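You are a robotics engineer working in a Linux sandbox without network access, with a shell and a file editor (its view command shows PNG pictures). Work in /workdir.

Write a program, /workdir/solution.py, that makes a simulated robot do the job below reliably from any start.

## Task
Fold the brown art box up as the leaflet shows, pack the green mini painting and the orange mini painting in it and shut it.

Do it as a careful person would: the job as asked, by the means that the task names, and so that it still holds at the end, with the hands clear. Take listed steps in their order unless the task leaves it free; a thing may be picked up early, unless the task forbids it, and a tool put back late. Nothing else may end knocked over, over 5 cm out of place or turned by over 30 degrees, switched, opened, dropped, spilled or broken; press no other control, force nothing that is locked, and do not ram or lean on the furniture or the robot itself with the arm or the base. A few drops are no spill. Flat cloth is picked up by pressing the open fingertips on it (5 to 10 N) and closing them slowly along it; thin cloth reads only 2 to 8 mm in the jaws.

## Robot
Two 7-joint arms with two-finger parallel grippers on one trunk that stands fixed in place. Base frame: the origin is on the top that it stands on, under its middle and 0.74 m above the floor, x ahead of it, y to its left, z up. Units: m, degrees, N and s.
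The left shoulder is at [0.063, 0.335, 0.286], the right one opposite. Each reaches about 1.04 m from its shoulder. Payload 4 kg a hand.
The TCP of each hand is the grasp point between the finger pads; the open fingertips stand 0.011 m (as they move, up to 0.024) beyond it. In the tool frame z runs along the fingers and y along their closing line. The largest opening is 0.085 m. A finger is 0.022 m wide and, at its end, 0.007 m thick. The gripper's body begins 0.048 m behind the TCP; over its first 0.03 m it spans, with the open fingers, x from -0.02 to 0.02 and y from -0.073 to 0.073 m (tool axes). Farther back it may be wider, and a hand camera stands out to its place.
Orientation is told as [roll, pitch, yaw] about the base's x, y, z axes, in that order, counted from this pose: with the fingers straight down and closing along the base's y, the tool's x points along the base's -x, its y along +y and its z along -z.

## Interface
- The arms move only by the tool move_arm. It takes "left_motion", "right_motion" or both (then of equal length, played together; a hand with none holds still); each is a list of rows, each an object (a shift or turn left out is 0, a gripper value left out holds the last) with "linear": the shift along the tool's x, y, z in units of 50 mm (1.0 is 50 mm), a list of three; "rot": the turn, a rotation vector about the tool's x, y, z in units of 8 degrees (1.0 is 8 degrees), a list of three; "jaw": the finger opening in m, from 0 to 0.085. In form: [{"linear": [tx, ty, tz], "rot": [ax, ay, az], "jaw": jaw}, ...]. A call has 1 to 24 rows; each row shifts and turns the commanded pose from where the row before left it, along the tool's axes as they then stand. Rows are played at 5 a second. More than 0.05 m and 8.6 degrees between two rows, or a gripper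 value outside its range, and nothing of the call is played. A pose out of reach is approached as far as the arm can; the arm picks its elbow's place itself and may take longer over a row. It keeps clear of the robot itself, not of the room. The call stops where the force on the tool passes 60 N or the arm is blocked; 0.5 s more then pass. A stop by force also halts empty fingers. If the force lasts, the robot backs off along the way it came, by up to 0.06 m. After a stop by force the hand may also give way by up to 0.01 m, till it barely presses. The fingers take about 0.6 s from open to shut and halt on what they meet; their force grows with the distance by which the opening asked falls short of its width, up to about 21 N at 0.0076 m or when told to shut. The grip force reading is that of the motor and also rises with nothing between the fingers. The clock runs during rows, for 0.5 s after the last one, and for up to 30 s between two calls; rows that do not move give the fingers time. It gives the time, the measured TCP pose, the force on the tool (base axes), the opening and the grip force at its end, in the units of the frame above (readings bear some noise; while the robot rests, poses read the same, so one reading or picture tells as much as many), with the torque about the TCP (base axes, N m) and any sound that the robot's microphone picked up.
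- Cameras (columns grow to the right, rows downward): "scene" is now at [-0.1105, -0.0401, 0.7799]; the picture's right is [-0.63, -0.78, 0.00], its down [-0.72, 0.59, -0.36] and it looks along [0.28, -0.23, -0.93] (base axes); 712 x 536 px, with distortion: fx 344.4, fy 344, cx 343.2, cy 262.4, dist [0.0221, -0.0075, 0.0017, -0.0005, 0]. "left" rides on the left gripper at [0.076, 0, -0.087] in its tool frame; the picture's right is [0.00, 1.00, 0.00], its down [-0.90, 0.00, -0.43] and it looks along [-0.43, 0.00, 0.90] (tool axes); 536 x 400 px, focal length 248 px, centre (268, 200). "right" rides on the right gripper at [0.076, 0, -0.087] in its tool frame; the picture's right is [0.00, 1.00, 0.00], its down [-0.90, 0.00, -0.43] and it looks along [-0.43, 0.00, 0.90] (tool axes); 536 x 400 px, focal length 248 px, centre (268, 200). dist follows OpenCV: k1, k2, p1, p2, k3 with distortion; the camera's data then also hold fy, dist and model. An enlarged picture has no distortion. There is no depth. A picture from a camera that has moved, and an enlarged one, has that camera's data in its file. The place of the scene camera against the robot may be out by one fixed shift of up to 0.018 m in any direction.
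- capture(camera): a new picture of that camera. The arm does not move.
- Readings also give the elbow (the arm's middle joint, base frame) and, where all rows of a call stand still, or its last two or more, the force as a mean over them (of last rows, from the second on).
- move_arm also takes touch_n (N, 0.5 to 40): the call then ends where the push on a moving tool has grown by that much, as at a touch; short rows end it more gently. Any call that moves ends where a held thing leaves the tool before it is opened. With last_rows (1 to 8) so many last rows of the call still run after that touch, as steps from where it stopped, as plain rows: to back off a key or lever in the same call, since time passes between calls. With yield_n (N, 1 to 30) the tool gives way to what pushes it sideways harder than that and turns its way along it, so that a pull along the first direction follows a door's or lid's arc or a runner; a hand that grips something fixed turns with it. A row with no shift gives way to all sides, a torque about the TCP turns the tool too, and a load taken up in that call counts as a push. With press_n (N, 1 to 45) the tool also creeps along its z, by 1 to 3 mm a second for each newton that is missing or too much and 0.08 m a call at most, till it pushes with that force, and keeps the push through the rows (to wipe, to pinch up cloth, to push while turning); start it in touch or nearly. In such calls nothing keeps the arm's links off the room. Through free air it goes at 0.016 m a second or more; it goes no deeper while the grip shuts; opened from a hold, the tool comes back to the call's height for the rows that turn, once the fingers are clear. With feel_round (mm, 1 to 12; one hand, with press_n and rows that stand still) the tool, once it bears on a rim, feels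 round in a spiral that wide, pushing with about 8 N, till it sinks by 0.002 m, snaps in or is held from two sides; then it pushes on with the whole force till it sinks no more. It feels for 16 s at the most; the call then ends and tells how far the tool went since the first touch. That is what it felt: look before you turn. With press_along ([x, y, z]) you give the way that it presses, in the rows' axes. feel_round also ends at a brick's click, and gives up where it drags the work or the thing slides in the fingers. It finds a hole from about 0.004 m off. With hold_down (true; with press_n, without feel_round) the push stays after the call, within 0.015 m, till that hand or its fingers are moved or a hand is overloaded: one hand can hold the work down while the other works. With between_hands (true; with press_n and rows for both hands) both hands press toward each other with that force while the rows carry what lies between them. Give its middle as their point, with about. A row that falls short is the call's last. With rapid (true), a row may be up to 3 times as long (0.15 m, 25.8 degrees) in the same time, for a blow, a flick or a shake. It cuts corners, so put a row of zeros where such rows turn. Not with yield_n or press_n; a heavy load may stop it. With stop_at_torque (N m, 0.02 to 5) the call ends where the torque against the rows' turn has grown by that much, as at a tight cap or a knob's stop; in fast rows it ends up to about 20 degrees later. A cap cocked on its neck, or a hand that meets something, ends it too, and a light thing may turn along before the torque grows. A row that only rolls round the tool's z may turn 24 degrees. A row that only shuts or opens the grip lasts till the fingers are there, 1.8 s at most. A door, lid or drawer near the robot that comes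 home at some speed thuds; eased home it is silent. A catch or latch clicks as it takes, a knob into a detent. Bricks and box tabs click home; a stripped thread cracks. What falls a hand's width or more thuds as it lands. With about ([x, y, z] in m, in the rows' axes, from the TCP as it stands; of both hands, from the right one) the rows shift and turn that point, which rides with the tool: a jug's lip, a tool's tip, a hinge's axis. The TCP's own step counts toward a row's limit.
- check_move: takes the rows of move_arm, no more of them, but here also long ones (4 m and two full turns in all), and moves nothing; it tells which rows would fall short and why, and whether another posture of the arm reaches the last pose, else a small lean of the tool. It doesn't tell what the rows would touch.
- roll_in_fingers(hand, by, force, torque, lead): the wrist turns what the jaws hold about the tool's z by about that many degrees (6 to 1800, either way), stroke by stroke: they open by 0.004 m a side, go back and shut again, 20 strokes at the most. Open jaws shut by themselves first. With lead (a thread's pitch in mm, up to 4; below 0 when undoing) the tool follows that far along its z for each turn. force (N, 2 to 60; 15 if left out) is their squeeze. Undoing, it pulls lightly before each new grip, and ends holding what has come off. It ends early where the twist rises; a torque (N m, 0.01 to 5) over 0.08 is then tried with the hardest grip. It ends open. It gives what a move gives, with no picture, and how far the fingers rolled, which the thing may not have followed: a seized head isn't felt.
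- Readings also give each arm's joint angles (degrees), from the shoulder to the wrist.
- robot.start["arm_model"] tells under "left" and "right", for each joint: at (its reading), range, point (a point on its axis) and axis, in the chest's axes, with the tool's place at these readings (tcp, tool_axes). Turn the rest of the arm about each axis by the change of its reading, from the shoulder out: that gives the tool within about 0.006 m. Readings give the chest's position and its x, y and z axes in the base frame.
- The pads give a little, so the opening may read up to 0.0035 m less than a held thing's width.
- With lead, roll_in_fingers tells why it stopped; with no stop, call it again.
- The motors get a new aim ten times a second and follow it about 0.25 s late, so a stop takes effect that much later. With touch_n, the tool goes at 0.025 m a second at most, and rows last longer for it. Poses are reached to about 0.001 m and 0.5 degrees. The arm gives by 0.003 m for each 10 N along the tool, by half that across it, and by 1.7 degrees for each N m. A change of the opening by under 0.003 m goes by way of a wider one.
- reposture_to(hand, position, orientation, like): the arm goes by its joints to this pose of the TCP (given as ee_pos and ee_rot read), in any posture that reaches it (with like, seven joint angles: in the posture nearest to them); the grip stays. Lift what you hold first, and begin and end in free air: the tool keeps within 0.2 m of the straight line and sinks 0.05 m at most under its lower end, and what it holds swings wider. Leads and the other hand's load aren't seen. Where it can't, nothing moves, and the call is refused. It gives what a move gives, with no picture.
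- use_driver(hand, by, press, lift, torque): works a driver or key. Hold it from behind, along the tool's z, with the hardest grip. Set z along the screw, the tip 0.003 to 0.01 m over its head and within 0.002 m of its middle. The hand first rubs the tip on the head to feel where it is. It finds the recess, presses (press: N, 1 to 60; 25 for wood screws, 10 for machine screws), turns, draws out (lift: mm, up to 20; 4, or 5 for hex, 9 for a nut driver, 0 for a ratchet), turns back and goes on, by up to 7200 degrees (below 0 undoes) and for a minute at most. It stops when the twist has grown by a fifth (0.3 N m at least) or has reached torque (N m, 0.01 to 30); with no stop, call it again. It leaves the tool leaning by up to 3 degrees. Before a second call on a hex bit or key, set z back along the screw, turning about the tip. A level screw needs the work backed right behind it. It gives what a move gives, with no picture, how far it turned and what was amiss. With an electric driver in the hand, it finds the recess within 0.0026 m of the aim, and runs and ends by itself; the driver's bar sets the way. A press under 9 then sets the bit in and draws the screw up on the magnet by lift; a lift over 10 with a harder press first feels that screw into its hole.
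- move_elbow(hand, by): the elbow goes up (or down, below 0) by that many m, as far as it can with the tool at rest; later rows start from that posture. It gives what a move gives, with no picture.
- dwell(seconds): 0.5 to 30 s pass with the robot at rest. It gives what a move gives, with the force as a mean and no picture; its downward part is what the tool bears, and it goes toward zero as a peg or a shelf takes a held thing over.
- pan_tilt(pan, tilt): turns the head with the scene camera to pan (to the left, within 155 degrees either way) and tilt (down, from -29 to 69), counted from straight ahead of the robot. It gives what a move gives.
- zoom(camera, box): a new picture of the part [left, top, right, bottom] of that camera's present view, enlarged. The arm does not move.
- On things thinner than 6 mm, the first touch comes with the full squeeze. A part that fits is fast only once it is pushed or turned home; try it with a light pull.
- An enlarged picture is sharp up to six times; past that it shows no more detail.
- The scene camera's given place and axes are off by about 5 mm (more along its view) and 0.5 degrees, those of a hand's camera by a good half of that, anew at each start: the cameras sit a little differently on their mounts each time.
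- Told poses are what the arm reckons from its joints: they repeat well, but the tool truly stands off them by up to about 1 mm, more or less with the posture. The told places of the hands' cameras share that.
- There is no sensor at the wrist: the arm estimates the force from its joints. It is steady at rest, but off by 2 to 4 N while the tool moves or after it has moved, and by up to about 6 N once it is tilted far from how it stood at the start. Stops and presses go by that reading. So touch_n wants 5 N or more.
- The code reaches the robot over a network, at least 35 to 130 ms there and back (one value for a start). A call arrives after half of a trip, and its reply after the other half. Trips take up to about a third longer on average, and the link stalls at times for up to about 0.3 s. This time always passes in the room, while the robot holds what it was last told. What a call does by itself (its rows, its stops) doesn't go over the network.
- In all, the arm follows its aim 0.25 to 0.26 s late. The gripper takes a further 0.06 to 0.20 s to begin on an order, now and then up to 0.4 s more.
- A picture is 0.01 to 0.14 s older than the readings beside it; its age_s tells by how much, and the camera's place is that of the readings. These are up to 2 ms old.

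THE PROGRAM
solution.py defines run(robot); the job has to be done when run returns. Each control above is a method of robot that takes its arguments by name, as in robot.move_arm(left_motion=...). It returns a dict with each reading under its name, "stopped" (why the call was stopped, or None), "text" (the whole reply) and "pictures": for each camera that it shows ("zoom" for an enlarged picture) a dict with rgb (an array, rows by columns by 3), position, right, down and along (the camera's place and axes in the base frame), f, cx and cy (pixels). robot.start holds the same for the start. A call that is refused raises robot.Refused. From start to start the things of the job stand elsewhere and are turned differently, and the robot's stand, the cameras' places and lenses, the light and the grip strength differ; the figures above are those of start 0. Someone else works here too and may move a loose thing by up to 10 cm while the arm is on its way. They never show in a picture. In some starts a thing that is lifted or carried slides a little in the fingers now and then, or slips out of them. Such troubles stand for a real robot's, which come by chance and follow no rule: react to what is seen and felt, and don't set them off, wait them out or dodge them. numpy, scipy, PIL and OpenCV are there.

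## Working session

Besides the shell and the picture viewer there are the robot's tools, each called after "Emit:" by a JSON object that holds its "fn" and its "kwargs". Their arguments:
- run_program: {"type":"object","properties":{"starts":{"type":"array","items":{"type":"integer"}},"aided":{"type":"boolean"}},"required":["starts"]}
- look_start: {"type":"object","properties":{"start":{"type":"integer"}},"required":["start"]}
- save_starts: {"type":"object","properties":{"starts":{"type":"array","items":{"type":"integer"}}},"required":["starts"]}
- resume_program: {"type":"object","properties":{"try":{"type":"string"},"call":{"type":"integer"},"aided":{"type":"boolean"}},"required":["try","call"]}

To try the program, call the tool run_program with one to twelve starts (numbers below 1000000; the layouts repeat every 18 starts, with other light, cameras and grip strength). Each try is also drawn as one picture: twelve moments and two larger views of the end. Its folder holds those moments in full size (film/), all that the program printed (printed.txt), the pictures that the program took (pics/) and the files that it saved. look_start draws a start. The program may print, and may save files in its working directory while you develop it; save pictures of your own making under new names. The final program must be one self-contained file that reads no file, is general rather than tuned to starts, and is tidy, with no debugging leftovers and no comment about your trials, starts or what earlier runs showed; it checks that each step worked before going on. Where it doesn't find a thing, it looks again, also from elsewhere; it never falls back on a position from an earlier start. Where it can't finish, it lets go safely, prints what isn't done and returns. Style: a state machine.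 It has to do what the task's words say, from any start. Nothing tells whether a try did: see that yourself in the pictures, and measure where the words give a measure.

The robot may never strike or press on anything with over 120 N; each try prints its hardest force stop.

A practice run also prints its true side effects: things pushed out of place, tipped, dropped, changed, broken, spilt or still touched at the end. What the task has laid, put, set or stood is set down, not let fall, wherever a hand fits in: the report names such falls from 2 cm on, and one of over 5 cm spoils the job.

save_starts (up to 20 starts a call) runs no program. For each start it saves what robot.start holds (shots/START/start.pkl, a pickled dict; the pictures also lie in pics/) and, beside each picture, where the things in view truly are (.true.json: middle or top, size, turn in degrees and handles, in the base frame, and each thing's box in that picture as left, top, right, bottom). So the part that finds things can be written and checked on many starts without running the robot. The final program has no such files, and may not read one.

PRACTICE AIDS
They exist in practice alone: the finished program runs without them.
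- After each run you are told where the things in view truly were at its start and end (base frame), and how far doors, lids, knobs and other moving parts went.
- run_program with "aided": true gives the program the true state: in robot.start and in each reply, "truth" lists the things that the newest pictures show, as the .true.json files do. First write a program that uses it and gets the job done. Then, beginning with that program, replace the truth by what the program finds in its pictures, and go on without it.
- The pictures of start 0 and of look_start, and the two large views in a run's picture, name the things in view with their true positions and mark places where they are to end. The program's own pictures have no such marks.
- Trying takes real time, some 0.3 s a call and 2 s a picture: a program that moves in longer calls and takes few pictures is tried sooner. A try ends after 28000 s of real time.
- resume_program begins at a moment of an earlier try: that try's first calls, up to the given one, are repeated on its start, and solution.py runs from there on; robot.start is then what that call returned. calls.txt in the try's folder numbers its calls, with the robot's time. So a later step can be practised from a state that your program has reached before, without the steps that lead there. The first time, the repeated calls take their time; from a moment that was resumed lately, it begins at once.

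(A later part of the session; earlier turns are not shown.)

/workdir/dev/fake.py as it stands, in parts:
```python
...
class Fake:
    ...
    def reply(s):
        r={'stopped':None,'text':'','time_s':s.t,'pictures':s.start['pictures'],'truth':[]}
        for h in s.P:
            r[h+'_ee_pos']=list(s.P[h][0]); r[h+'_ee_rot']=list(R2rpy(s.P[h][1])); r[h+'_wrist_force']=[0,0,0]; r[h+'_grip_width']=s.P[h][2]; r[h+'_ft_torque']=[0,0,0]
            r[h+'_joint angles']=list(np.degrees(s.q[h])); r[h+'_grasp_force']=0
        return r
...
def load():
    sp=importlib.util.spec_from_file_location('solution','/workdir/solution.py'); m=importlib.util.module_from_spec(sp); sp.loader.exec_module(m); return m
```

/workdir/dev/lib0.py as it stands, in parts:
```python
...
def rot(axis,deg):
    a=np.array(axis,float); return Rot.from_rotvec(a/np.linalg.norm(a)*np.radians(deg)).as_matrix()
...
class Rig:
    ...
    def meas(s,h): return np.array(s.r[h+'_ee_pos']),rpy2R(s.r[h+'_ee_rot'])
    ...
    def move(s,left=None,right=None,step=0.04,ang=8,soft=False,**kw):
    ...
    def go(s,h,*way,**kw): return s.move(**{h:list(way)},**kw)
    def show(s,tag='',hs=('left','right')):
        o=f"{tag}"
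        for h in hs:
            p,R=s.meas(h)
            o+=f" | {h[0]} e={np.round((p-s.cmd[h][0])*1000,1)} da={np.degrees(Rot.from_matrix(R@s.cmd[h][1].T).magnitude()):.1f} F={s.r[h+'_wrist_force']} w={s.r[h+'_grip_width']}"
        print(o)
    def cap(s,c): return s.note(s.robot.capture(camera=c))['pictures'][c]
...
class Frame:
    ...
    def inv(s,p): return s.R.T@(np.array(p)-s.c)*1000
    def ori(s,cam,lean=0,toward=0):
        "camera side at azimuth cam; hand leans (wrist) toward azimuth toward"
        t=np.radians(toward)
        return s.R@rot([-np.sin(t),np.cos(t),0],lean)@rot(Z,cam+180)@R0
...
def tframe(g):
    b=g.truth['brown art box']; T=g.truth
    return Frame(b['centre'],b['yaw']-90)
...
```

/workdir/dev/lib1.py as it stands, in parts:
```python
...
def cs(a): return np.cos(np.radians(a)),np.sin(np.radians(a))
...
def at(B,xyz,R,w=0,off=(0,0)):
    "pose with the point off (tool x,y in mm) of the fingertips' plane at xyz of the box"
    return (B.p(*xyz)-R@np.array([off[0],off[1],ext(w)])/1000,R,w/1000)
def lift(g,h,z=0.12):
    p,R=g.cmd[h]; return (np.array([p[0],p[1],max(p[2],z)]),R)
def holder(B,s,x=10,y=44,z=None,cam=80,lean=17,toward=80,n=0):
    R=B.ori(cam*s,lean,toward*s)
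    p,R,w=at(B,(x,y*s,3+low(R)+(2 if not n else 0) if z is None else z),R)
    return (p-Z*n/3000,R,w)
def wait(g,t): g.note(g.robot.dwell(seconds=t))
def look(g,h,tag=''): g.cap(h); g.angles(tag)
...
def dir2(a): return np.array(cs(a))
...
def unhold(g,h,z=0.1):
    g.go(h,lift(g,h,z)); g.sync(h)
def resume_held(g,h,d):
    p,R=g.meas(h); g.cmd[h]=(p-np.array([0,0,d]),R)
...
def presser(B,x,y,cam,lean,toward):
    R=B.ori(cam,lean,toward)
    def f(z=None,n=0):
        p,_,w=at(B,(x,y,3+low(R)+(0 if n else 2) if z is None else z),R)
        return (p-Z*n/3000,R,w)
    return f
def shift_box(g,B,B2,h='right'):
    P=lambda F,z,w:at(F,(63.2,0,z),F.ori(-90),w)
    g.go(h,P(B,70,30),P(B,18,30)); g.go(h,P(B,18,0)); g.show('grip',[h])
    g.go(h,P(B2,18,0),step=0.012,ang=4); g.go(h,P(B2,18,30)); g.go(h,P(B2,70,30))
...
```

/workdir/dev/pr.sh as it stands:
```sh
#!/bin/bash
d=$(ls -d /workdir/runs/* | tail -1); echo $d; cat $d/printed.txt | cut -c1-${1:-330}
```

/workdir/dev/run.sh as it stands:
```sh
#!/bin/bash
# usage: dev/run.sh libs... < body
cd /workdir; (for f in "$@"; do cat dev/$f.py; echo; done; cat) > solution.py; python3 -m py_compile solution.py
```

Emit:
{"fn": "resume_program", "kwargs": {"try": "031_start10", "call": 143, "aided": true}}

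```text
start 10: the program ran to its end; ended at 240 s after 28 calls; force stops 0; side effects: art box lid is still touched; picture: runs/032_start10/film.png
truly, at the start (base frame, m): brown art box middle [0.206, -0.118, 0.002], turned 89.0 degrees; green mini painting middle [0.229, -0.307, 0.008], turned 177.0 degrees; brown art box inside top [0.204, -0.118, 0.003], turned 89.0 degrees; orange mini painting middle [0.141, 0.145, 0.008], turned 171.0 degrees; brown art box right front ear middle [0.298, -0.022, 0.002], turned to -0.0 degrees (shut 90.0, open 0.0); brown art box inner wall middle [0.344, -0.121, 0.002], turned to 0.0 degrees (shut 90.0, open 0.0); brown art box wall top middle [0.319, -0.12, 0.002], turned to -0.0 degrees (shut 90.0, open 0.0); brown art box front wall middle [0.294, -0.12, 0.002], turned to -0.0 degrees (shut 90.0, open 0.0); brown art box right side middle [0.208, -0.02, 0.002], turned to 0.0 degrees (shut 90.0, open 0.0); brown art box left front ear middle [0.295, -0.218, 0.002], turned to -0.0 degrees (shut 90.0, open 0.0); brown art box left side middle [0.204, -0.216, 0.002], turned to 0.0 degrees (shut 90.0, open 0.0); brown art box right back ear middle [0.12, -0.019, 0.002], turned to 0.0 degrees (shut 90.0, open 0.0); brown art box back wall middle [0.118, -0.116, 0.002], turned to -0.0 degrees (shut 90.0, open 0.0); brown art box left back ear middle [0.117, -0.214, 0.002], turned to 0.0 degrees (shut 90.0, open 0.0); brown art box right lid wing middle [0.034, -0.027, 0.002], turned to 0.0 degrees (shut 90.0, open 0.0); brown art box lid middle [0.035, -0.115, 0.002], turned to -0.0 degrees (shut 90.0, open 0.0)
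truly, at the end (base frame, m): brown art box middle [0.358, -0.1, 0.002], turned 91.0 degrees; green mini painting middle [0.229, -0.307, 0.008], turned 177.0 degrees; brown art box inside top [0.356, -0.1, 0.003], turned 91.0 degrees; orange mini painting middle [0.141, 0.145, 0.008], turned 171.0 degrees; brown art box right lid wing middle [0.183, -0.014, 0.002], turned to 0.0 degrees (shut 90.0, open 0.0); brown art box lid middle [0.187, -0.102, 0.001], turned to 0.1 degrees (shut 90.0, open 0.0); brown art box left lid wing middle [0.185, -0.19, 0.002], turned to 0.4 degrees (shut 90.0, open 0.0); brown art box back wall middle [0.27, -0.101, 0.002], turned to -0.1 degrees (shut 90.0, open 0.0); brown art box left back ear middle [0.295, -0.153, 0.023], turned to 88.7 degrees (shut 90.0, open 0.0); brown art box lid flap middle [0.108, -0.103, 0.002], turned to 0.1 degrees (shut 90.0, open 0.0); brown art box right back ear middle [0.295, -0.048, 0.024], turned to 90.9 degrees (shut 90.0, open 0.0); brown art box left side middle [0.359, -0.177, 0.023], turned to 88.7 degrees (shut 90.0, open 0.0); brown art box right side middle [0.357, -0.023, 0.023], turned to 88.7 degrees (shut 90.0, open 0.0); brown art box inner wall middle [0.418, -0.099, 0.024], turned to 95.7 degrees (shut 90.0, open 0.0); brown art box wall top middle [0.422, -0.099, 0.045], turned to 83.2 degrees (shut 90.0, open 0.0); yellow t-shirt middle [0.244, 0.363, 0.022], its own corners (two of the hem, then the upper outer ends) [[0.294, 0.386, 0.003], [0.24, 0.357, 0.002], [0.212, 0.425, 0.001], [0.288, 0.248, 0.002]], the middle of its top edge [0.199, 0.328, 0.002], 22% lying open
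truly, parts that move: brown art box right front ear turns from 90 (shut) to 0 (open) degrees: -0 at the start, -0 to -0 on the way, -0 at the end; brown art box inner wall turns from 90 (shut) to 0 (open) degrees: 0 at the start, 0 to 98.9 on the way, 95.7 at the end; brown art box wall top turns from 90 (shut) to 0 (open) degrees: -0 at the start, -0 to 83.9 on the way, 83.2 at the end; brown art box front wall turns from 90 (shut) to 0 (open) degrees: -0 at the start, -0 to 89.5 on the way, 89.3 at the end; brown art box right side turns from 90 (shut) to 0 (open) degrees: 0 at the start, 0 to 88.7 on the way, 88.7 at the end; brown art box left front ear turns from 90 (shut) to 0 (open) degrees: -0 at the start, -0 to 89.5 on the way, 89.5 at the end; brown art box left side turns from 90 (shut) to 0 (open) degrees: 0 at the start, 0 to 88.7 on the way, 88.7 at the end; brown art box right back ear turns from 90 (shut) to 0 (open) degrees: 0 at the start, 0 to 90.9 on the way, 90.9 at the end
down [43.1  0.  -0.1] [-2.0, 0.8, 4.9] 0.0
push [33.2 -0.2 -0. ] [-1.1, 6.7, 7.0] -0.0
2 [33.2 -0.2  0. ] [-0.6, 7.6, 4.8] 0.0
4 [33.2 -0.1  0. ] [-0.1, 7.0, 2.2] 0.1
6 [33.4 -0.1  0.6] [-0.3, 6.7, 0.8] 1.0
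8 [33.3  0.1  1. ] [-0.2, 6.3, 0.5] 1.8
10 [33.1  0.2  2.2] [-1.4, 6.0, -0.7] 3.7
15 [32.7 -0.   4.1] [-2.0, 5.1, -1.9] 6.8
20 [32.5  0.   6. ] [-1.1, 6.7, -1.9] 9.8
30 [31.3  0.8 10. ] [0.1, 9.0, -1.2] 14.2
40 [22.5 -0.3 16.9] [-1.7, 1.2, -0.5] 0.0
50 [19.1  0.  20.8] [-2.4, 0.4, 1.2] 0.0
60 [14.7 -0.4 24. ] [-2.6, 1.3, -0.2] 0.0
```

```bash
cd /workdir; cat >> dev/lib1.py <<'E'
def fold2(g,B,h,hinge,az,L,hold,over=150,extra=3,tilt=0,name='',comp=12):
    F=Frame(B.p(*hinge,0),B.yaw+az); o,hp=hold
    T=F.R@rot(X,tilt)@F.R.T; dz=6.5*abs(cs(tilt)[1])
    lead=lambda x,z,lean=0: at(F,(x,0,z+dz),T@F.ori(0,lean,0),0,(-11,0))
    def sh(t):
        p,R=g.meas(h); q=F.inv(p+R@np.array([-0.011,0,0.024])); g.cap(h)
        print(t,np.round(q,1),np.round(F.R.T@g.r[h+'_wrist_force'],1),g.truth.get(name,{}).get('now'),'holder',np.round(F.R.T@(g.meas(o)[0]-g.cmd[o][0])*1000,1),np.round(F.R.T@g.r[o+'_wrist_force'],1))
    def on(a,r,d=0):
        c,sn=cs(a); return lead(r*c+(1.5-d)*sn,1.5+r*sn-(1.5-d)*c,np.clip((a-60)/3,0,15))
    g.move(**{o:[hp(z=70),hp()],h:[lead(L+8,70),lead(L+8,8)]})
    g.go(o,hp(n=40),step=0.004)
    g.go(h,lead(L+8,-0.5),lead(L-comp,-0.5),step=0.005); sh('push')
    def arc(a):
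        c,sn=cs(a); ft=min(a/4,6); return lead(L*c-comp*(c+ft/20*sn),L*sn-0.5-comp*0.7*(sn-ft/20*c))
    for A in((5,10,15),(20,25,30),(35,40,45),(50,55)): g.go(h,*[arc(a) for a in A]); sh(A[-1])
    g.go(h,lead(L*0.6+4,L*0.8),lead(L+6,L*0.6),lead(L+6,3),step=0.015); sh('off')
    g.go(h,*[lead(L*cs(a)[0]-1,max(3,L*cs(a)[1]-11)) for a in(25,35,45,55,65)]); sh('65')
    W=[on(a,L-10) for a in range(78,143,8)]
    g.go(h,*W,on(over,L-7),on(over,L-7,extra)); wait(g,5); sh('over')
    g.go(h,*W[::-1],lead(L-10,70)); sh('rest')
def flap_pose(B,tb,w,out=0,bias=5):
    tilt=tb+7+min(bias,tb); E=np.array([-66.5,1.5])+165.5*dir2(180-tb); q=E+(12+out)*dir2(83-tb)
    return at(B,(q[0],30,q[1]),B.ori(90,tilt,0),w)
def push_pose(B,tb,be,r,press=0,y=20):
    C=np.array([-66.5,1.5])+43*dir2(180-tb); u=dir2(180-tb-be); n=dir2(270-tb-be)
    q=C+r*u+n*(1.5+7.3*abs(n[0])-press)
    return at(B,(q[0],y,q[1]),B.ori(90))
def edge_pose(B,tb,below=15,y=20):
    E=np.array([-66.5,1.5])+166*dir2(180-tb)
    return at(B,(E[0]-8.8,y,E[1]-below),B.ori(90))
def raise_back(g,B):
    g.move(right=[holder(B,-1,z=70),holder(B,-1)],left=[flap_pose(B,0,30,50),flap_pose(B,0,30)])
    g.go('right',holder(B,-1,n=25),step=0.004)
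    g.go('left',flap_pose(B,0,3)[:2]+(0,)); g.show('pinch'); look(g,'left')
    g.go('left',*[flap_pose(B,a,3)[:2] for a in range(3,25,3)]); g.show('24'); look(g,'left')
    g.go('left',*[flap_pose(B,a,3)[:2] for a in range(28,53,4)]); g.show('52'); wait(g,3); look(g,'left')
    g.go('left',*[flap_pose(B,a,3)[:2] for a in range(48,27,-4)]); 
    g.go('left',flap_pose(B,28,30)); g.go('left',flap_pose(B,28,30,45)); look(g,'left','free')
    g.go('left',edge_pose(B,22,-60),edge_pose(B,22,5))
    g.go('left',*[edge_pose(B,a) for a in range(25,61,5)]); g.show('60'); look(g,'left')
    g.go('left',*[edge_pose(B,a) for a in range(65,96,5)]); g.show('95'); look(g,'left')
    g.go('left',*[push_pose(B,90,a,108) for a in range(10,41,5)]); g.show('b40'); wait(g,4); look(g,'left')
    g.go('left',push_pose(B,90,20,108),push_pose(B,90,0,108),edge_pose(B,75),edge_pose(B,65),edge_pose(B,65,-40)); look(g,'left','rest')
E
dev/run.sh lib0 lib1 <<'E'
def run(robot):
    g=Rig(robot); B=Frame([0.359,-0.100],0)
    g.go('left',*[at(B,(-230,60,90),B.ori(a)) for a in(0,-90,-175)])
    fold2(g,B,'left',(-232,0),180,36,('right',presser(B,-140,0,0,22,0)),over=160,name='lid flap')
    g.go('right',lift(g,'right',0.09))
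    g.go('left',*[at(B,(-200,100,90),B.ori(a)) for a in(-90,0,80)])
    fold2(g,B,'left',(-175,72.3),90,34.7,('right',presser(B,-160,-35,-45,25,-35)),over=153,name='right lid wing')
    g.go('right',lift(g,'right',0.09))
    fold2(g,B,'right',(-168,-72.3),-90,34.7,('left',presser(B,-175,36,80,17,80)),tilt=-22,over=155,name='left lid wing',comp=9)
    g.go('left',lift(g,'left',0.09)); look(g,'left')
    raise_back(g,B)
E
cat > /tmp/t.py <<'E'
import sys; sys.path.insert(0,'/workdir/dev')
from fake import *
m=load(); B=m.Frame([0.359,-0.1],0)
m.Rig.show=m.Rig.angles=lambda *a:0
m.print=lambda *a:0
f=Fake(10,{'right':m.at(B,(63,0,70),B.ori(-90),30),'left':m.at(B,(-125,90,90),B.ori(80))},quiet=True)
m.run(f)
E
python3 /tmp/t.py
```

```text
 15 t  38 run:267 n24 gap -2 arms 61 z 64 | l e0 j4 108..122 j6 37..40 j7 -63..89 | r e0 j4 121..121 j6 49..49 j7 -23..-23 <<<<
 50 t 106 raise_back:257 n8 gap 104 arms 124 z -5 | l e0 j4 102..110 j6 37..51 j7 -166..-159 | r e0 j4 127..127 j6 22..22 j7 -43..-43 <<<<
```

```bash
cd /workdir; python3 -c "
import pickle
s=pickle.load(open('shots/10/start.pkl','rb'))
for j in s['arm_model']['left']['joints'] if 'joints' in s['arm_model']['left'] else s['arm_model']['left'].items(): print(j)
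" | cut -c1-200; python3 - <<'E'
import re
s=open('/workdir/solution.py').read()
s=s.replace("""name='lid flap')
    g.go('right',lift(g,'right',0.09))""","""name='lid flap')
    g.go('right',lift(g,'right',0.09),at(B,(-100,-90,90),B.ori(-45,25,-35)))""")
open('/workdir/solution.py','w').write(s)
E
python3 /tmp/t.py
```

```text
('at', [46.71, 26.16, -3.08, 84.65, 1.48, 69.22, 130.01])
('range', [[-175.0, 175.0], [-126.0, 126.0], [-175.0, 175.0], [2.0, 145.0], [-175.0, 175.0], [-117.0, 117.0], [-175.0, 175.0]])
('point', [[0.06, 0.33, -0.1283], [0.0639, 0.3337, 0.0], [0.1321, 0.2705, 0.1889], [0.1909, 0.1989, 0.3779], [0.3113, 0.0455, 0.3041], [0.3749, -0.0305, 0.2665], [0.3748, -0.0306, 0.0991]])
('axis', [[0.0, 0.0, -1.0], [0.7279, 0.6857, 0.0], [0.3023, -0.3209, 0.8976], [0.7599, 0.6496, -0.0237], [0.6011, -0.7162, -0.3546], [0.7661, 0.6428, 0.0005], [0.0005, 0.0001, -1.0]])
('slides', [False, False, False, False, False, False, False])
('tcp', [0.3749, -0.0306, -0.043])
('tool_axes', [[-1.0, 0.0002, -0.0005], [0.0002, 1.0, 0.0001], [0.0005, 0.0001, -1.0]])
 50 t 107 raise_back:257 n8 gap 104 arms 124 z -5 | l e0 j4 102..110 j6 37..51 j7 -166..-159 | r e0 j4 127..127 j6 22..22 j7 -43..-43 <<<<
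```

Emit:
{"fn": "resume_program", "kwargs": {"try": "031_start10", "call": 143, "aided": true}}

```text
start 10: the program ran to its end; ended at 352 s after 94 calls; force stops 0; side effects: art box is still touched; picture: runs/033_start10/film.png
truly, at the start (base frame, m): brown art box middle [0.206, -0.118, 0.002], turned 89.0 degrees; green mini painting middle [0.229, -0.307, 0.008], turned 177.0 degrees; brown art box inside top [0.204, -0.118, 0.003], turned 89.0 degrees; orange mini painting middle [0.141, 0.145, 0.008], turned 171.0 degrees; brown art box right front ear middle [0.298, -0.022, 0.002], turned to -0.0 degrees (shut 90.0, open 0.0); brown art box inner wall middle [0.344, -0.121, 0.002], turned to 0.0 degrees (shut 90.0, open 0.0); brown art box wall top middle [0.319, -0.12, 0.002], turned to -0.0 degrees (shut 90.0, open 0.0); brown art box front wall middle [0.294, -0.12, 0.002], turned to -0.0 degrees (shut 90.0, open 0.0); brown art box right side middle [0.208, -0.02, 0.002], turned to 0.0 degrees (shut 90.0, open 0.0); brown art box left front ear middle [0.295, -0.218, 0.002], turned to -0.0 degrees (shut 90.0, open 0.0); brown art box left side middle [0.204, -0.216, 0.002], turned to 0.0 degrees (shut 90.0, open 0.0); brown art box right back ear middle [0.12, -0.019, 0.002], turned to 0.0 degrees (shut 90.0, open 0.0); brown art box back wall middle [0.118, -0.116, 0.002], turned to -0.0 degrees (shut 90.0, open 0.0); brown art box left back ear middle [0.117, -0.214, 0.002], turned to 0.0 degrees (shut 90.0, open 0.0); brown art box right lid wing middle [0.034, -0.027, 0.002], turned to 0.0 degrees (shut 90.0, open 0.0); brown art box lid middle [0.035, -0.115, 0.002], turned to -0.0 degrees (shut 90.0, open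 0.0)
truly, at the end (base frame, m): brown art box middle [0.361, -0.1, 0.001], turned 91.0 degrees; green mini painting middle [0.229, -0.307, 0.008], turned 177.0 degrees; brown art box inside top [0.359, -0.1, 0.003], turned 91.0 degrees; orange mini painting middle [0.141, 0.145, 0.008], turned 171.0 degrees; brown art box left side middle [0.362, -0.177, 0.023], turned to 88.7 degrees (shut 90.0, open 0.0); brown art box inner wall middle [0.421, -0.099, 0.024], turned to 95.7 degrees (shut 90.0, open 0.0); brown art box left back ear middle [0.298, -0.153, 0.023], turned to 88.6 degrees (shut 90.0, open 0.0); brown art box wall top middle [0.425, -0.099, 0.045], turned to 83.2 degrees (shut 90.0, open 0.0); brown art box front wall middle [0.428, -0.099, 0.023], turned to 89.3 degrees (shut 90.0, open 0.0); brown art box back wall middle [0.274, -0.101, 0.008], turned to 18.6 degrees (shut 90.0, open 0.0); brown art box right front ear middle [0.424, -0.049, 0.024], turned to 89.5 degrees (shut 90.0, open 0.0); brown art box right back ear middle [0.298, -0.048, 0.023], turned to 90.8 degrees (shut 90.0, open 0.0); brown art box right side middle [0.36, -0.023, 0.023], turned to 88.7 degrees (shut 90.0, open 0.0); brown art box lid flap middle [0.145, -0.102, 0.071], turned to 96.8 degrees (shut 90.0, open 0.0); brown art box right lid wing middle [0.197, -0.029, 0.051], turned to 90.1 degrees (shut 90.0, open 0.0); brown art box left lid wing middle [0.199, -0.173, 0.051], turned to 90.8 degrees (shut 90.0, open 0.0)
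truly, parts that move: brown art box right front ear turns from 90 (shut) to 0 (open) degrees: -0 at the start, -0 to 89.5 on the way, 89.5 at the end; brown art box inner wall turns from 90 (shut) to 0 (open) degrees: 0 at the start, 0 to 95.7 on the way, 95.7 at the end; brown art box wall top turns from 90 (shut) to 0 (open) degrees: -0 at the start, -0 to 83.2 on the way, 83.2 at the end; brown art box front wall turns from 90 (shut) to 0 (open) degrees: -0 at the start, -0 to 89.3 on the way, 89.3 at the end; brown art box right side turns from 90 (shut) to 0 (open) degrees: 0 at the start, 0 to 88.7 on the way, 88.7 at the end; brown art box left front ear turns from 90 (shut) to 0 (open) degrees: -0 at the start, -0 to 89.5 on the way, 89.5 at the end; brown art box left side turns from 90 (shut) to 0 (open) degrees: 0 at the start, 0 to 88.7 on the way, 88.7 at the end; brown art box right back ear turns from 90 (shut) to 0 (open) degrees: 0 at the start, 0 to 90.9 on the way, 90.8 at the end
2.5] [-11.8  -2.2  33.4]
15 [32.6 -4.  11.3] [26.9  2.1  3. ] 15.3 holder [-2.6  0.2 12.5] [-12.   -1.9  33.3]
30 [27.6 -4.  21.4] [21.9  1.3  9.4] 33.8 holder [-2.7  0.2 12.4] [-12.3  -1.8  33.2]
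45 [22.3 -4.1 27.5] [16.6 -1.3 12.9] 47.3 holder [-2.7  0.2 12.4] [-12.4  -1.9  33.4]
55 [17.2 -4.1 31.1] [13.8 -1.1 14. ] 57.9 holder [-2.7  0.2 12.4] [-12.   -1.9  33.3]
off [40.  -0.9  5.9] [0.7 0.2 2.2] 25.5 holder [-2.6  0.2 12.5] [-11.9  -2.   33.3]
65 [14.3 -0.7 24.7] [8.  1.3 1.9] 67.5 holder [-2.6  0.2 12.5] [-11.5  -1.9  33.3]
over [-26.   -0.9  15.7] [3.7 1.4 1.9] 155.5 holder [-2.3  0.3 12.5] [-10.5  -1.5  32.9]
rest [23.9 -0.5 73.3] [0.  0.3 0.7] 90.8 holder [-2.2  0.3 12.5] [-10.5  -1.2  33.2]
 ANG iw=95.7 lbe=88.6 llw=90.8 ls=88.7 lf=96.6 rbe=90.8 rlw=90.1 rs=88.7 wt=83.2 ([0.36, -0.1, 0.002], 90.0, 0)
pinch | l e=[-0.1  0.5 -1.1] da=0.1 F=[-2.2, 0.6, 0.9] w=0.0029 | r e=[-0.6  0.2  7.4] da=0.1 F=[-3.4, -0.4, 18.8] w=0.0
 ANG iw=95.7 lbe=88.6 llw=90.8 ls=88.7 lf=97.0 rbe=90.8 rlw=90.1 wt=83.2 ([0.36, -0.1, 0.001], 90.0, 0)
24 | l e=[ 0.3 -0.2 -1.5] da=0.4 F=[2.0, 0.8, 0.4] w=0.0029 | r e=[-0.6  0.3  7.4] da=0.1 F=[-3.2, 0.3, 18.5] w=0.0
 ANG bw=16.2 iw=95.7 lbe=88.6 llw=90.8 ls=88.7 l=10.5 lf=98.7 rbe=90.8 rlw=90.1 wt=83.2 ([0.36, -0.1, 0.001], 90.0, 0)
52 | l e=[ 1.  -0.3 -0.4] da=0.3 F=[0.1, -0.1, 0.9] w=0.0029 | r e=[-0.6  0.4  7.4] da=0.1 F=[-3.3, 0.7, 18.3] w=0.0
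 ANG bw=44.4 iw=95.7 lbe=88.6 llw=90.8 ls=88.7 l=10.4 lf=98.6 rbe=90.8 rlw=90.1 wt=83.2 ([0.36, -0.1, 0.001], 90.0, 0)
free ANG bw=17.2 iw=95.7 lbe=88.6 llw=90.8 ls=88.7 lf=96.8 rbe=90.8 rlw=90.1 wt=83.2 ([0.36, -0.1, 0.001], 90.0, 0)
60 | l e=[ 0.1  0.1 -0.5] da=0.1 F=[-2.0, 0.9, 0.7] w=0.0 | r e=[0.4 0.5 7.5] da=0.2 F=[-1.7, 1.0, 17.6] w=0.0
 ANG bw=18.7 iw=95.7 lbe=88.6 llw=90.8 ls=88.7 lf=96.8 rbe=90.8 rfe=89.5 rlw=90.1 rs=88.7 wt=83.2 ([0.361, -0.1, 0.001], 90.0, 0)
95 | l e=[ 0.3 -1.   0.1] da=0.2 F=[-0.2, 0.5, 1.3] w=0.0 | r e=[0.5 0.5 7.5] da=0.2 F=[-1.4, 1.0, 17.5] w=0.0
 ANG bw=18.7 fw=89.3 iw=95.7 lbe=88.6 llw=90.8 ls=88.7 rbe=90.8 rfe=89.5 rlw=90.1 rs=88.7 wt=83.2 ([0.361, -0.1, 0.001], 90.0, 0)
b40 | l e=[ 0.1 -0.9 -0.5] da=0.1 F=[-2.7, 0.8, 0.6] w=0.0 | r e=[0.6 0.5 7.5] da=0.2 F=[-1.3, 1.0, 17.4] w=0.0
 ANG bw=18.7 fw=89.3 iw=95.7 lbe=88.6 llw=90.8 ls=88.7 rbe=90.8 rfe=89.5 rlw=90.1 rs=88.7 wt=83.2 ([0.361, -0.1, 0.001], 91.0, 0)
rest ANG bw=18.6 fw=89.3 iw=95.7 lbe=88.6 llw=90.8 ls=88.7 lf=96.8 rbe=90.8 rfe=89.5 rlw=90.1 rs=88.7 wt=83.2 ([0.361, -0.1, 0.001], 91.0, 0)
```

```bash
cd /workdir; dev/pr.sh 200 | head -22; tail -32 runs/033_start10/calls.txt | tr '\n' ';'
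```

```text
/workdir/runs/033_start10
push [33.8 -0.6 -0. ] [16.9 -1.4  4.8] -0.0 holder [-1.2 -1.3 12.3] [ 2.   2.5 36.2]
15 [32.1 -0.9  6.7] [17.1 -1.4 -1.2] 10.9 holder [-2.  -1.4 12.3] [ 1.1  2.9 35.9]
30 [29.9 -0.8 14.4] [16.9 -1.4  1.3] 24.3 holder [-2.  -1.4 12.3] [ 1.   3.1 35.7]
45 [25.3 -1.  22.6] [18.1 -3.1  6.8] 40.0 holder [-2.1 -1.4 12.3] [ 1.   2.9 35.8]
55 [20.5 -1.1 27.4] [17.3 -4.7 12.3] 51.4 holder [-2.1 -1.4 12.3] [ 1.   2.9 35.8]
off [41.7 -0.7  1.8] [ 0.8 -0.9  0.2] 21.9 holder [-2.1 -1.4 12.3] [ 1.1  2.7 35.9]
65 [18.5 -0.9 21.9] [ 8.3 -3.2  3.5] 56.4 holder [-2.1 -1.4 12.3] [ 0.9  2.7 35.9]
over [-28.1  -0.4  10.2] [2.1 1.5 5.2] 164.9 holder [-2.1 -1.5 12.3] [ 1.   2.6 36. ]
rest [25.8 -0.2 69.8] [ 0.3 -1.9  0.4] 96.7 holder [-2.1 -1.5 12.3] [ 1.2  2.3 35.8]
push [33.8  0.1  0. ] [16.9 -0.7 11.2] -0.0 holder [ 0.9  1.6 11.8] [ 1.2  1.1 37.6]
15 [32.5  1.1  4.1] [14.9  0.8  0.6] 7.0 holder [-0.1  1.7 11.7] [-1.1  0.8 37.2]
30 [30.1  1.6 11.9] [16.5  2.2  1.9] 20.0 holder [-0.6  1.8 11.7] [-2.4  0.4 36.8]
45 [27.1  1.5 18.1] [18.7  2.1  5.6] 31.2 holder [-1.1  1.6 11.8] [-3.   0.4 36.8]
55 [23.9  1.6 22.4] [22.   1.9 11.9] 40.4 holder [-1.1  1.6 11.7] [-3.1  0.3 36.7]
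off [41.4 -0.2  2.9] [1.7 1.7 2.3] 15.5 holder [-1.1  1.6 11.8] [-3.   0.5 36.6]
65 [22.1 -0.4 20.5] [13.7 -0.1  6.4] 45.3 holder [-1.1  1.6 11.7] [-3.2  0.3 36.7]
over [-24.3  -0.1  13. ] [3.2 0.9 3. ] 154.4 holder [-1.2  1.6 11.8] [-3.4  0.5 36.6]
rest [24.1 -0.7 70.1] [0.6 1.6 2.8] 90.2 holder [-1.1  1.6 11.8] [-3.5  0.5 36.7]
push [34.6 -3.9  2.6] [28.   2.1  2.5] 0.2 holder [-2.5  0.1 12.5] [-11.8  -2.2  33.4]
15 [32.6 -4.  11.3] [26.9  2.1  3. ] 15.3 holder [-2.6  0.2 12.5] [-12.   -1.9  33.3]
30 [27.6 -4.  21.4] [21.9  1.3  9.4] 33.8 holder [-2.7  0.2 12.4] [-12.3  -1.8  33.2]
206 307.6 s move_arm;207 307.7 s capture;208 310.5 s move_arm;209 316.1 s dwell;210 316.1 s capture;211 318.9 s move_arm;212 319.0 s capture;213 319.9 s move_arm;214 320.0 s capture;215 322.0 s move_arm;216 323.2 s move_arm;217 324.4 s move_arm;218 324.5 s capture;219 326.7 s move_arm;220 326.8 s capture;221 328.8 s move_arm;222 332.3 s dwell;223 332.4 s capture;224 334.2 s move_arm;225 335.5 s move_arm;226 336.4 s move_arm;227 336.5 s capture;228 338.5 s move_arm;229 340.7 s move_arm;230 340.8 s capture;231 342.7 s move_arm;232 342.8 s capture;233 344.8 s move_arm;234 349.4 s dwell;235 349.4 s capture;236 351.6 s move_arm;237 351.6 s capture;
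```

```bash
cd /workdir; cat dev/chk.py; python3 - <<'E'
import json,glob
for s in range(18):
    T={}
    for f in glob.glob(f'/workdir/shots/{s}/**/*.true.json',recursive=True):
        for t in json.load(open(f))['things']: T[t['name']]=t
    b=T['brown art box']; import numpy as np
    a=np.radians(b['yaw']-90); R=np.array([[np.cos(a),np.sin(a)],[-np.sin(a),np.cos(a)]])
    o=f"{s:2d} box {b['centre'][:2]} yaw {(b['yaw']-90+180)%360-180:.0f}"
    for k in('green','orange'):
        t=T.get(k+' mini painting')
        if t: o+=f" | {k} {t['centre'][:2]} yaw {t['yaw']} rel {np.round(R@(np.array(t['centre'][:2])-b['centre'][:2])*1000)}"
    print(o)
print(t)
E
```

```text
"offline reach and clearance checks"
import sys,pickle; sys.path.insert(0,'/workdir/dev')
import numpy as np
from kin import Arm
_d=pickle.load(open('/workdir/shots/10/start.pkl','rb'))
ARM={h:Arm(_d['arm_model'][h],np.array(_d['chest position'])) for h in('left','right')}
def ext(w): return np.interp(w,[0,20,40,60,85],[24,23.3,21.3,17.8,11])
def boxes(w):
    e=ext(w); a=w/2; B=[]   # x0,x1,y0,y1,h0,h1
    top=np.interp(w,[0,85],[62,73])
    for s in(1,-1):
        L=[(-11,11,a,a+6.5,-e,-e+37),(-11,11,a,a+12.5,-e+6,-e+37)]
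        for k in range(5):
            f0,f1=k/5,(k+1)/5; h0=-e+30+(63+e-30)*f0; h1=-e+30+(63+e-30)*f1
            y1=a+22+(top-a-22)*f1
            L.append((-18,18,a*(1-f1),y1,h0,h1))
        for b in L: B.append((b[0],b[1],*sorted((s*b[2],s*b[3])),b[4],b[5]))
    B+=[(-20,20,-top,top,63,80),(-30,30,-50,50,80,100),(-38,38,-28,28,95,150),(-28,28,-38,38,95,150),(-53,-30,-19,19,82,122),(30,100,-21,21,80,118),(38,80,-45,45,130,170),(-42,42,-30,30,150,310),(-30,30,-42,42,150,310)]
    B=np.array(B,float); return np.c_[B[:,:4],-B[:,5],-B[:,4]]/1000
_c={}
def cloud(w):
    w=round(w)
    if w not in _c:
        B=boxes(w); P=[]
        for b in B:
            g=np.meshgrid(*[np.linspace(b[2*i],b[2*i+1],max(2,int((b[2*i+1]-b[2*i])/0.014)+2)) for i in range(3)],indexing='ij')
            m=np.zeros(g[0].shape,bool); m[[0,-1]]=True; m[:,[0,-1]]=True; m[:,:,[0,-1]]=True
            P.append(np.stack([a[m] for a in g],-1))
        _c[w]=(B,np.vstack(P))
    return _c[w]
def sd(B,P):
    c=(B[:,::2]+B[:,1::2])/2; e=(B[:,1::2]-B[:,::2])/2
    q=np.abs(P[:,None]-c)-e
    return np.linalg.norm(np.maximum(q,0),axis=2)+np.minimum(q.max(2),0)
def gap(a,b):
    out=[]
    for u,v in((a,b),(b,a)):
        B,_=cloud((u[2] or 0)*1000); _,P=cloud((v[2] or 0)*1000)
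        out.append(sd(B,(P@v[1].T+v[0]-u[0])@u[1]).min())
    return min(out)*1000
def seg(a,b,c,d):
    t=np.linspace(0,1,15)[:,None]; return np.linalg.norm((a+(b-a)*t)[:,None]-(c+(d-c)*t)[None],axis=2).min()
def solve(h,pose,q0=None):
    A=ARM[h]
    q,e,P=A.ik(pose[0],pose[1],A.at if q0 is None else q0,n=40 if q0 is None else 22)
    return q,e,P
def verify(name,left,right,every=1):
    n=max(len(left),len(right)); W={'left':list(left)+[left[-1]]*(n-len(left)),'right':list(right)+[right[-1]]*(n-len(right))}
    Q={h:[] for h in W}; E={h:0 for h in W}; G=[];F=[]
    for i in sorted(set(list(range(0,n,every))+[n-1])):
        PP={}
        for h in W:
            q,e,P=solve(h,W[h][i],Q[h][-1] if Q[h] else None); Q[h].append(q); E[h]=max(E[h],e); PP[h]=P
        G.append(gap(W['left'][i],W['right'][i]))
        F.append(min(seg(PP['left'][a],PP['left'][b],PP['right'][c],PP['right'][d]) for a,b in((3,5),(5,6)) for c,d in((3,5),(5,6)))*1000-100)
    s=f'{name:16s} gap {min(G):4.0f}@{int(np.argmin(G))} arms {min(F):4.0f}'
    for h in W:
        q=np.degrees(Q[h]); s+=f" | {h[0]} e{E[h]*1000:.0f} j2 {q[:,1].min():.0f} j4 {q[:,3].min():.0f}..{q[:,3].max():.0f} j6 {q[:,5].min():.0f}..{q[:,5].max():.0f} j7 {q[0,6]:.0f}>{abs(q[:,6]).max():.0f}"
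    print(s)
 0 box [0.232, -0.256] yaw 24 | green [0.256, -0.433] yaw 68.0 rel [ -50. -171.] | orange [0.205, -0.031] yaw 145.0 rel [ 67. 217.]
 1 box [0.227, -0.098] yaw 11 | green [0.326, -0.299] yaw -102.0 rel [  59. -216.] | orange [0.331, 0.083] yaw -117.0 rel [137. 158.]
 2 box [0.233, -0.123] yaw 30 | green [0.259, -0.344] yaw 53.0 rel [ -88. -204.] | orange [0.178, 0.122] yaw 95.0 rel [ 75. 240.]
 3 box [0.228, -0.137] yaw -5 | green [0.314, -0.329] yaw -119.0 rel [ 102. -184.] | orange [0.178, 0.131] yaw -37.0 rel [-73. 263.]
 4 box [0.243, -0.319] yaw -18 | green [0.038, -0.551] yaw -78.0 rel [-123. -284.] | orange [0.253, -0.12] yaw -68.0 rel [-52. 192.]
 5 box [0.187, -0.149] yaw 20 | green [0.21, -0.361] yaw 3.0 rel [ -51. -207.] | orange [0.17, 0.14] yaw 63.0 rel [ 83. 277.]
 6 box [0.21, -0.123] yaw 14 | green [0.31, -0.312] yaw -113.0 rel [  51. -208.] | orange [0.134, 0.146] yaw -142.0 rel [ -9. 279.]
 7 box [0.237, -0.118] yaw -6 | green [0.279, -0.331] yaw 67.0 rel [  64. -207.] | orange [0.221, 0.133] yaw 131.0 rel [-42. 248.]
 8 box [0.279, -0.41] yaw -8 | green [0.151, -0.579] yaw -110.0 rel [-103. -185.] | orange [0.245, -0.082] yaw 76.0 rel [-79. 320.]
 9 box [0.291, -0.361] yaw -28 | green [0.15, -0.565] yaw 8.0 rel [ -29. -246.] | orange [0.303, -0.125] yaw 18.0 rel [-100.  214.]
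10 box [0.206, -0.118] yaw -1 | green [0.229, -0.307] yaw 177.0 rel [  26. -189.] | orange [0.141, 0.145] yaw 171.0 rel [-70. 262.]
11 box [0.245, -0.114] yaw -40 | green [0.158, -0.295] yaw 11.0 rel [  50. -195.] | orange [0.271, 0.168] yaw 101.0 rel [-161.  233.]
12 box [0.232, -0.108] yaw -12 | green [0.254, -0.315] yaw -62.0 rel [  65. -198.] | orange [0.108, 0.14] yaw -86.0 rel [-173.  217.]
13 box [0.2, -0.142] yaw -18 | green [0.177, -0.335] yaw -49.0 rel [  38. -191.] | orange [0.204, 0.068] yaw -51.0 rel [-61. 201.]
14 box [0.289, -0.408] yaw -14 | green [0.168, -0.586] yaw 142.0 rel [ -74. -202.] | orange [0.298, -0.143] yaw 76.0 rel [-55. 259.]
15 box [0.262, -0.5] yaw -17 | green [0.131, -0.662] yaw -2.0 rel [ -78. -193.] | orange [0.203, -0.21] yaw -63.0 rel [-141.  260.]
16 box [0.216, -0.128] yaw -1 | green [0.173, -0.334] yaw -14.0 rel [ -39. -207.] | orange [0.243, 0.104] yaw 21.0 rel [ 23. 232.]
17 box [0.194, -0.121] yaw 5 | green [0.212, -0.325] yaw 111.0 rel [   0. -205.] | orange [0.302, 0.101] yaw 54.0 rel [127. 212.]
{'name': 'orange mini painting', 'centre': [0.302, 0.101, 0.008], 'size': [0.051, 0.076, 0.016], 'yaw': 54.0, 'tilt': 0, 'foot_top_z': [0.0, 0.016], 'box': [357, 42, 442, 129]}
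```

```bash
cd /workdir; cat >> dev/lib1.py <<'E'
def pack(g,B,h,c,yaw,y):
    P=Frame(c,yaw); G=lambda F,x,y,z,j:at(F,(x,y,z),F.ori(0),51)[:2]+(j/1000,)
    g.go(h,G(P,0,0,120,80)); g.go(h,G(P,0,0,7,80)); g.go(h,G(P,0,0,7,0)); g.show('grip',[h])
    g.go(h,G(P,0,0,100,0)); g.go(h,G(B,3,y,100,0),step=0.03); g.show('over',[h]); g.cap(h)
    g.go(h,G(B,3,y,30,0),step=0.02); g.go(h,G(B,3,y,10,0),step=0.005); g.show('down',[h])
    g.go(h,G(B,3,y,10,56)); g.show('open',[h]); g.go(h,G(B,3,y,100,56)); look(g,h)
E
dev/run.sh lib0 lib1 <<'E'
def run(robot):
    g=Rig(robot); B=Frame([0.360,-0.100],0); resume_held(g,'right',0.0075)
    g.go('left',at(B,(-250,20,110),B.ori(90)),at(B,(-250,20,25),B.ori(90)))
    g.go('left',*[edge_pose(B,a,25) for a in range(17,61,5)]); g.show('60'); look(g,'left')
    g.go('left',*[edge_pose(B,a,25) for a in range(65,96,5)]); g.show('95'); look(g,'left')
    g.go('left',*[push_pose(B,90,a,100) for a in range(10,41,5)]); g.show('b40'); wait(g,4); look(g,'left')
    g.go('left',push_pose(B,90,20,100),push_pose(B,90,0,100),edge_pose(B,75,25),edge_pose(B,65,25),edge_pose(B,65,-40)); look(g,'left','rest')
    unhold(g,'right',0.11)
    B=tframe(g); B2=Frame([0.31,-0.10],0); shift_box(g,B,B2); look(g,'right'); B=tframe(g)
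    g.go('left',at(B,(-140,200,200),B.ori(90)))
    pack(g,B,'right',[0.229,-0.307],-93,-36)
    g.go('right',at(B,(100,-200,120),B.ori(0)))
    pack(g,B,'left',[0.141,0.145],81,30)
E
cat > /tmp/t.py <<'E'
import sys; sys.path.insert(0,'/workdir/dev')
from fake import *
m=load(); B=m.Frame([0.359,-0.1],0)
m.Rig.show=m.Rig.angles=lambda *a:0
m.print=lambda *a:0
m.tframe=lambda g:m.Frame([0.31,-0.1],0)
f=Fake(10,{'right':m.holder(B,-1),'left':m.flap_pose(B,28,30,45)},quiet=True)
m.run(f)
E
python3 /tmp/t.py
```

```text
  1 t   2 run:270 n8 gap 84 arms 80 z 5 | l e0 j4 95..112 j6 32..70 j7 -168..-129 | r e0 j4 127..127 j6 21..23 j7 -53..-48 <<<<
  2 t   4 run:271 n9 gap 105 arms 128 z 5 | l e0 j4 104..112 j6 32..48 j7 -167..-160 | r e0 j4 127..127 j6 23..24 j7 -48..-47 <<<<
  7 t  17 shift_box:201 n5 gap 55 arms -6 z 18 | l e0 j4 96..96 j6 62..62 j7 -158..-158 | r e0 j4 117..122 j6 28..35 j7 -117..-83 <<<<
  8 t  17 shift_box:201 n1 gap 55 arms 5 z 18 | l e0 j4 96..96 j6 62..62 j7 -158..-158 | r e0 j4 117..117 j6 28..28 j7 -119..-119 <<<<
  9 t  18 shift_box:202 n1 gap 55 arms 7 z 18 | l e0 j4 96..96 j6 62..62 j7 -158..-158 | r e0 j4 117..117 j6 28..28 j7 -121..-121 <<<<
 10 t  19 shift_box:202 n1 gap 55 arms 9 z 18 | l e0 j4 96..96 j6 62..62 j7 -158..-158 | r e0 j4 117..117 j6 28..28 j7 -122..-122 <<<<
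 11 t  20 shift_box:202 n2 gap 55 arms 10 z 44 | l e0 j4 96..96 j6 62..62 j7 -158..-158 | r e0 j4 115..116 j6 32..36 j7 -123..-123 <<<<
 13 t  23 pack:263 n7 gap 188 arms 193 z 87 | l e0 j4 125..125 j6 57..57 j7 -154..-154 | r e0 j4 121..147 j6 32..35 j7 -123..-101 <<<<
 14 t  24 pack:263 n3 gap 311 arms 311 z 14 | l e0 j4 125..125 j6 57..57 j7 -154..-154 | r e0 j4 151..157 j6 -9..22 j7 -96..-89 <<<<
 15 t  25 pack:263 n1 gap 311 arms 313 z 2 | l e0 j4 125..125 j6 57..57 j7 -154..-154 | r e0 j4 157..157 j6 -9..-9 j7 -90..-90 <<<<
 16 t  26 pack:264 n3 gap 308 arms 311 z 33 | l e0 j4 125..125 j6 57..57 j7 -154..-154 | r e0 j4 149..155 j6 4..28 j7 -98..-89 <<<<
 17 t  29 pack:264 n12 gap 169 arms 176 z 95 | l e0 j4 125..125 j6 57..57 j7 -154..-154 | r e0 j4 125..148 j6 28..36 j7 -94..-40 <<<<
 24 t  37 pack:263 n3 gap 396 arms 360 z 14 | l e0 j4 146..152 j6 -2..23 j7 -146..-144 | r e0 j4 118..118 j6 43..43 j7 -3..-3 <<<<
 25 t  38 pack:263 n1 gap 406 arms 360 z 2 | l e0 j4 152..152 j6 -2..-2 j7 -144..-144 | r e0 j4 118..118 j6 43..43 j7 -3..-3 <<<<
 26 t  39 pack:264 n3 gap 401 arms 402 z 33 | l e0 j4 144..150 j6 9..29 j7 -146..-144 | r e0 j4 118..118 j6 43..43 j7 -3..-3 <<<<
```

```bash
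cd /workdir; python3 - <<'E'
s=open('dev/lib1.py').read()
s=s.replace("def pack(g,B,h,c,yaw,y):","def pack(g,B,h,c,yaw,y,lean=0):").replace("at(F,(x,y,z),F.ori(0),51)[:2]+(j/1000,)","at(F,(x,y,z+8*cs(lean)[1]*0),F.ori(0,lean,0),51)[:2]+(j/1000,)")
open('dev/lib1.py','w').write(s)
E
dev/run.sh lib0 lib1 <<'E'
def run(robot):
    g=Rig(robot); B=Frame([0.360,-0.100],0); resume_held(g,'right',0.0075)
    g.go('left',at(B,(-250,20,110),B.ori(90)),at(B,(-250,20,25),B.ori(90)))
    g.go('left',*[edge_pose(B,a,25) for a in range(17,61,5)]); g.show('60'); look(g,'left')
    g.go('left',*[edge_pose(B,a,25) for a in range(65,96,5)]); g.show('95'); look(g,'left')
    g.go('left',*[push_pose(B,90,a,100) for a in range(10,41,5)]); g.show('b40'); wait(g,4); look(g,'left')
    g.go('left',push_pose(B,90,20,100),push_pose(B,90,0,100),edge_pose(B,75,25),edge_pose(B,65,25),edge_pose(B,65,-40)); look(g,'left','rest')
    g.go('left',at(B,(-100,200,200),B.ori(0)),at(B,(-100,200,200),B.ori(-90)))
    unhold(g,'right',0.11)
    B=tframe(g); B2=Frame([0.31,-0.10],0); shift_box(g,B,B2); look(g,'right'); B=tframe(g)
    g.go('right',at(B,(50,-100,120),B.ori(-90)),at(B,(0,-500,150),B.ori(-90)))
    g.go('left',at(B,(60,100,200),B.ori(-90)),at(B,(60,-150,120),B.ori(-90)))
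    pack(g,B,'left',[0.229,-0.307],-93,-36)
    g.go('left',at(B,(0,200,120),B.ori(-45,20,-45)))
    pack(g,B,'left',[0.141,0.145],-99,30,20)
E
python3 /tmp/t.py
```

```text
  1 t   2 run:270 n8 gap 84 arms 80 z 5 | l e0 j4 95..112 j6 32..70 j7 -168..-129 | r e0 j4 127..127 j6 21..23 j7 -53..-48 <<<<
  2 t   4 run:271 n9 gap 105 arms 128 z 5 | l e0 j4 104..112 j6 32..48 j7 -167..-160 | r e0 j4 127..127 j6 23..24 j7 -48..-47 <<<<
```

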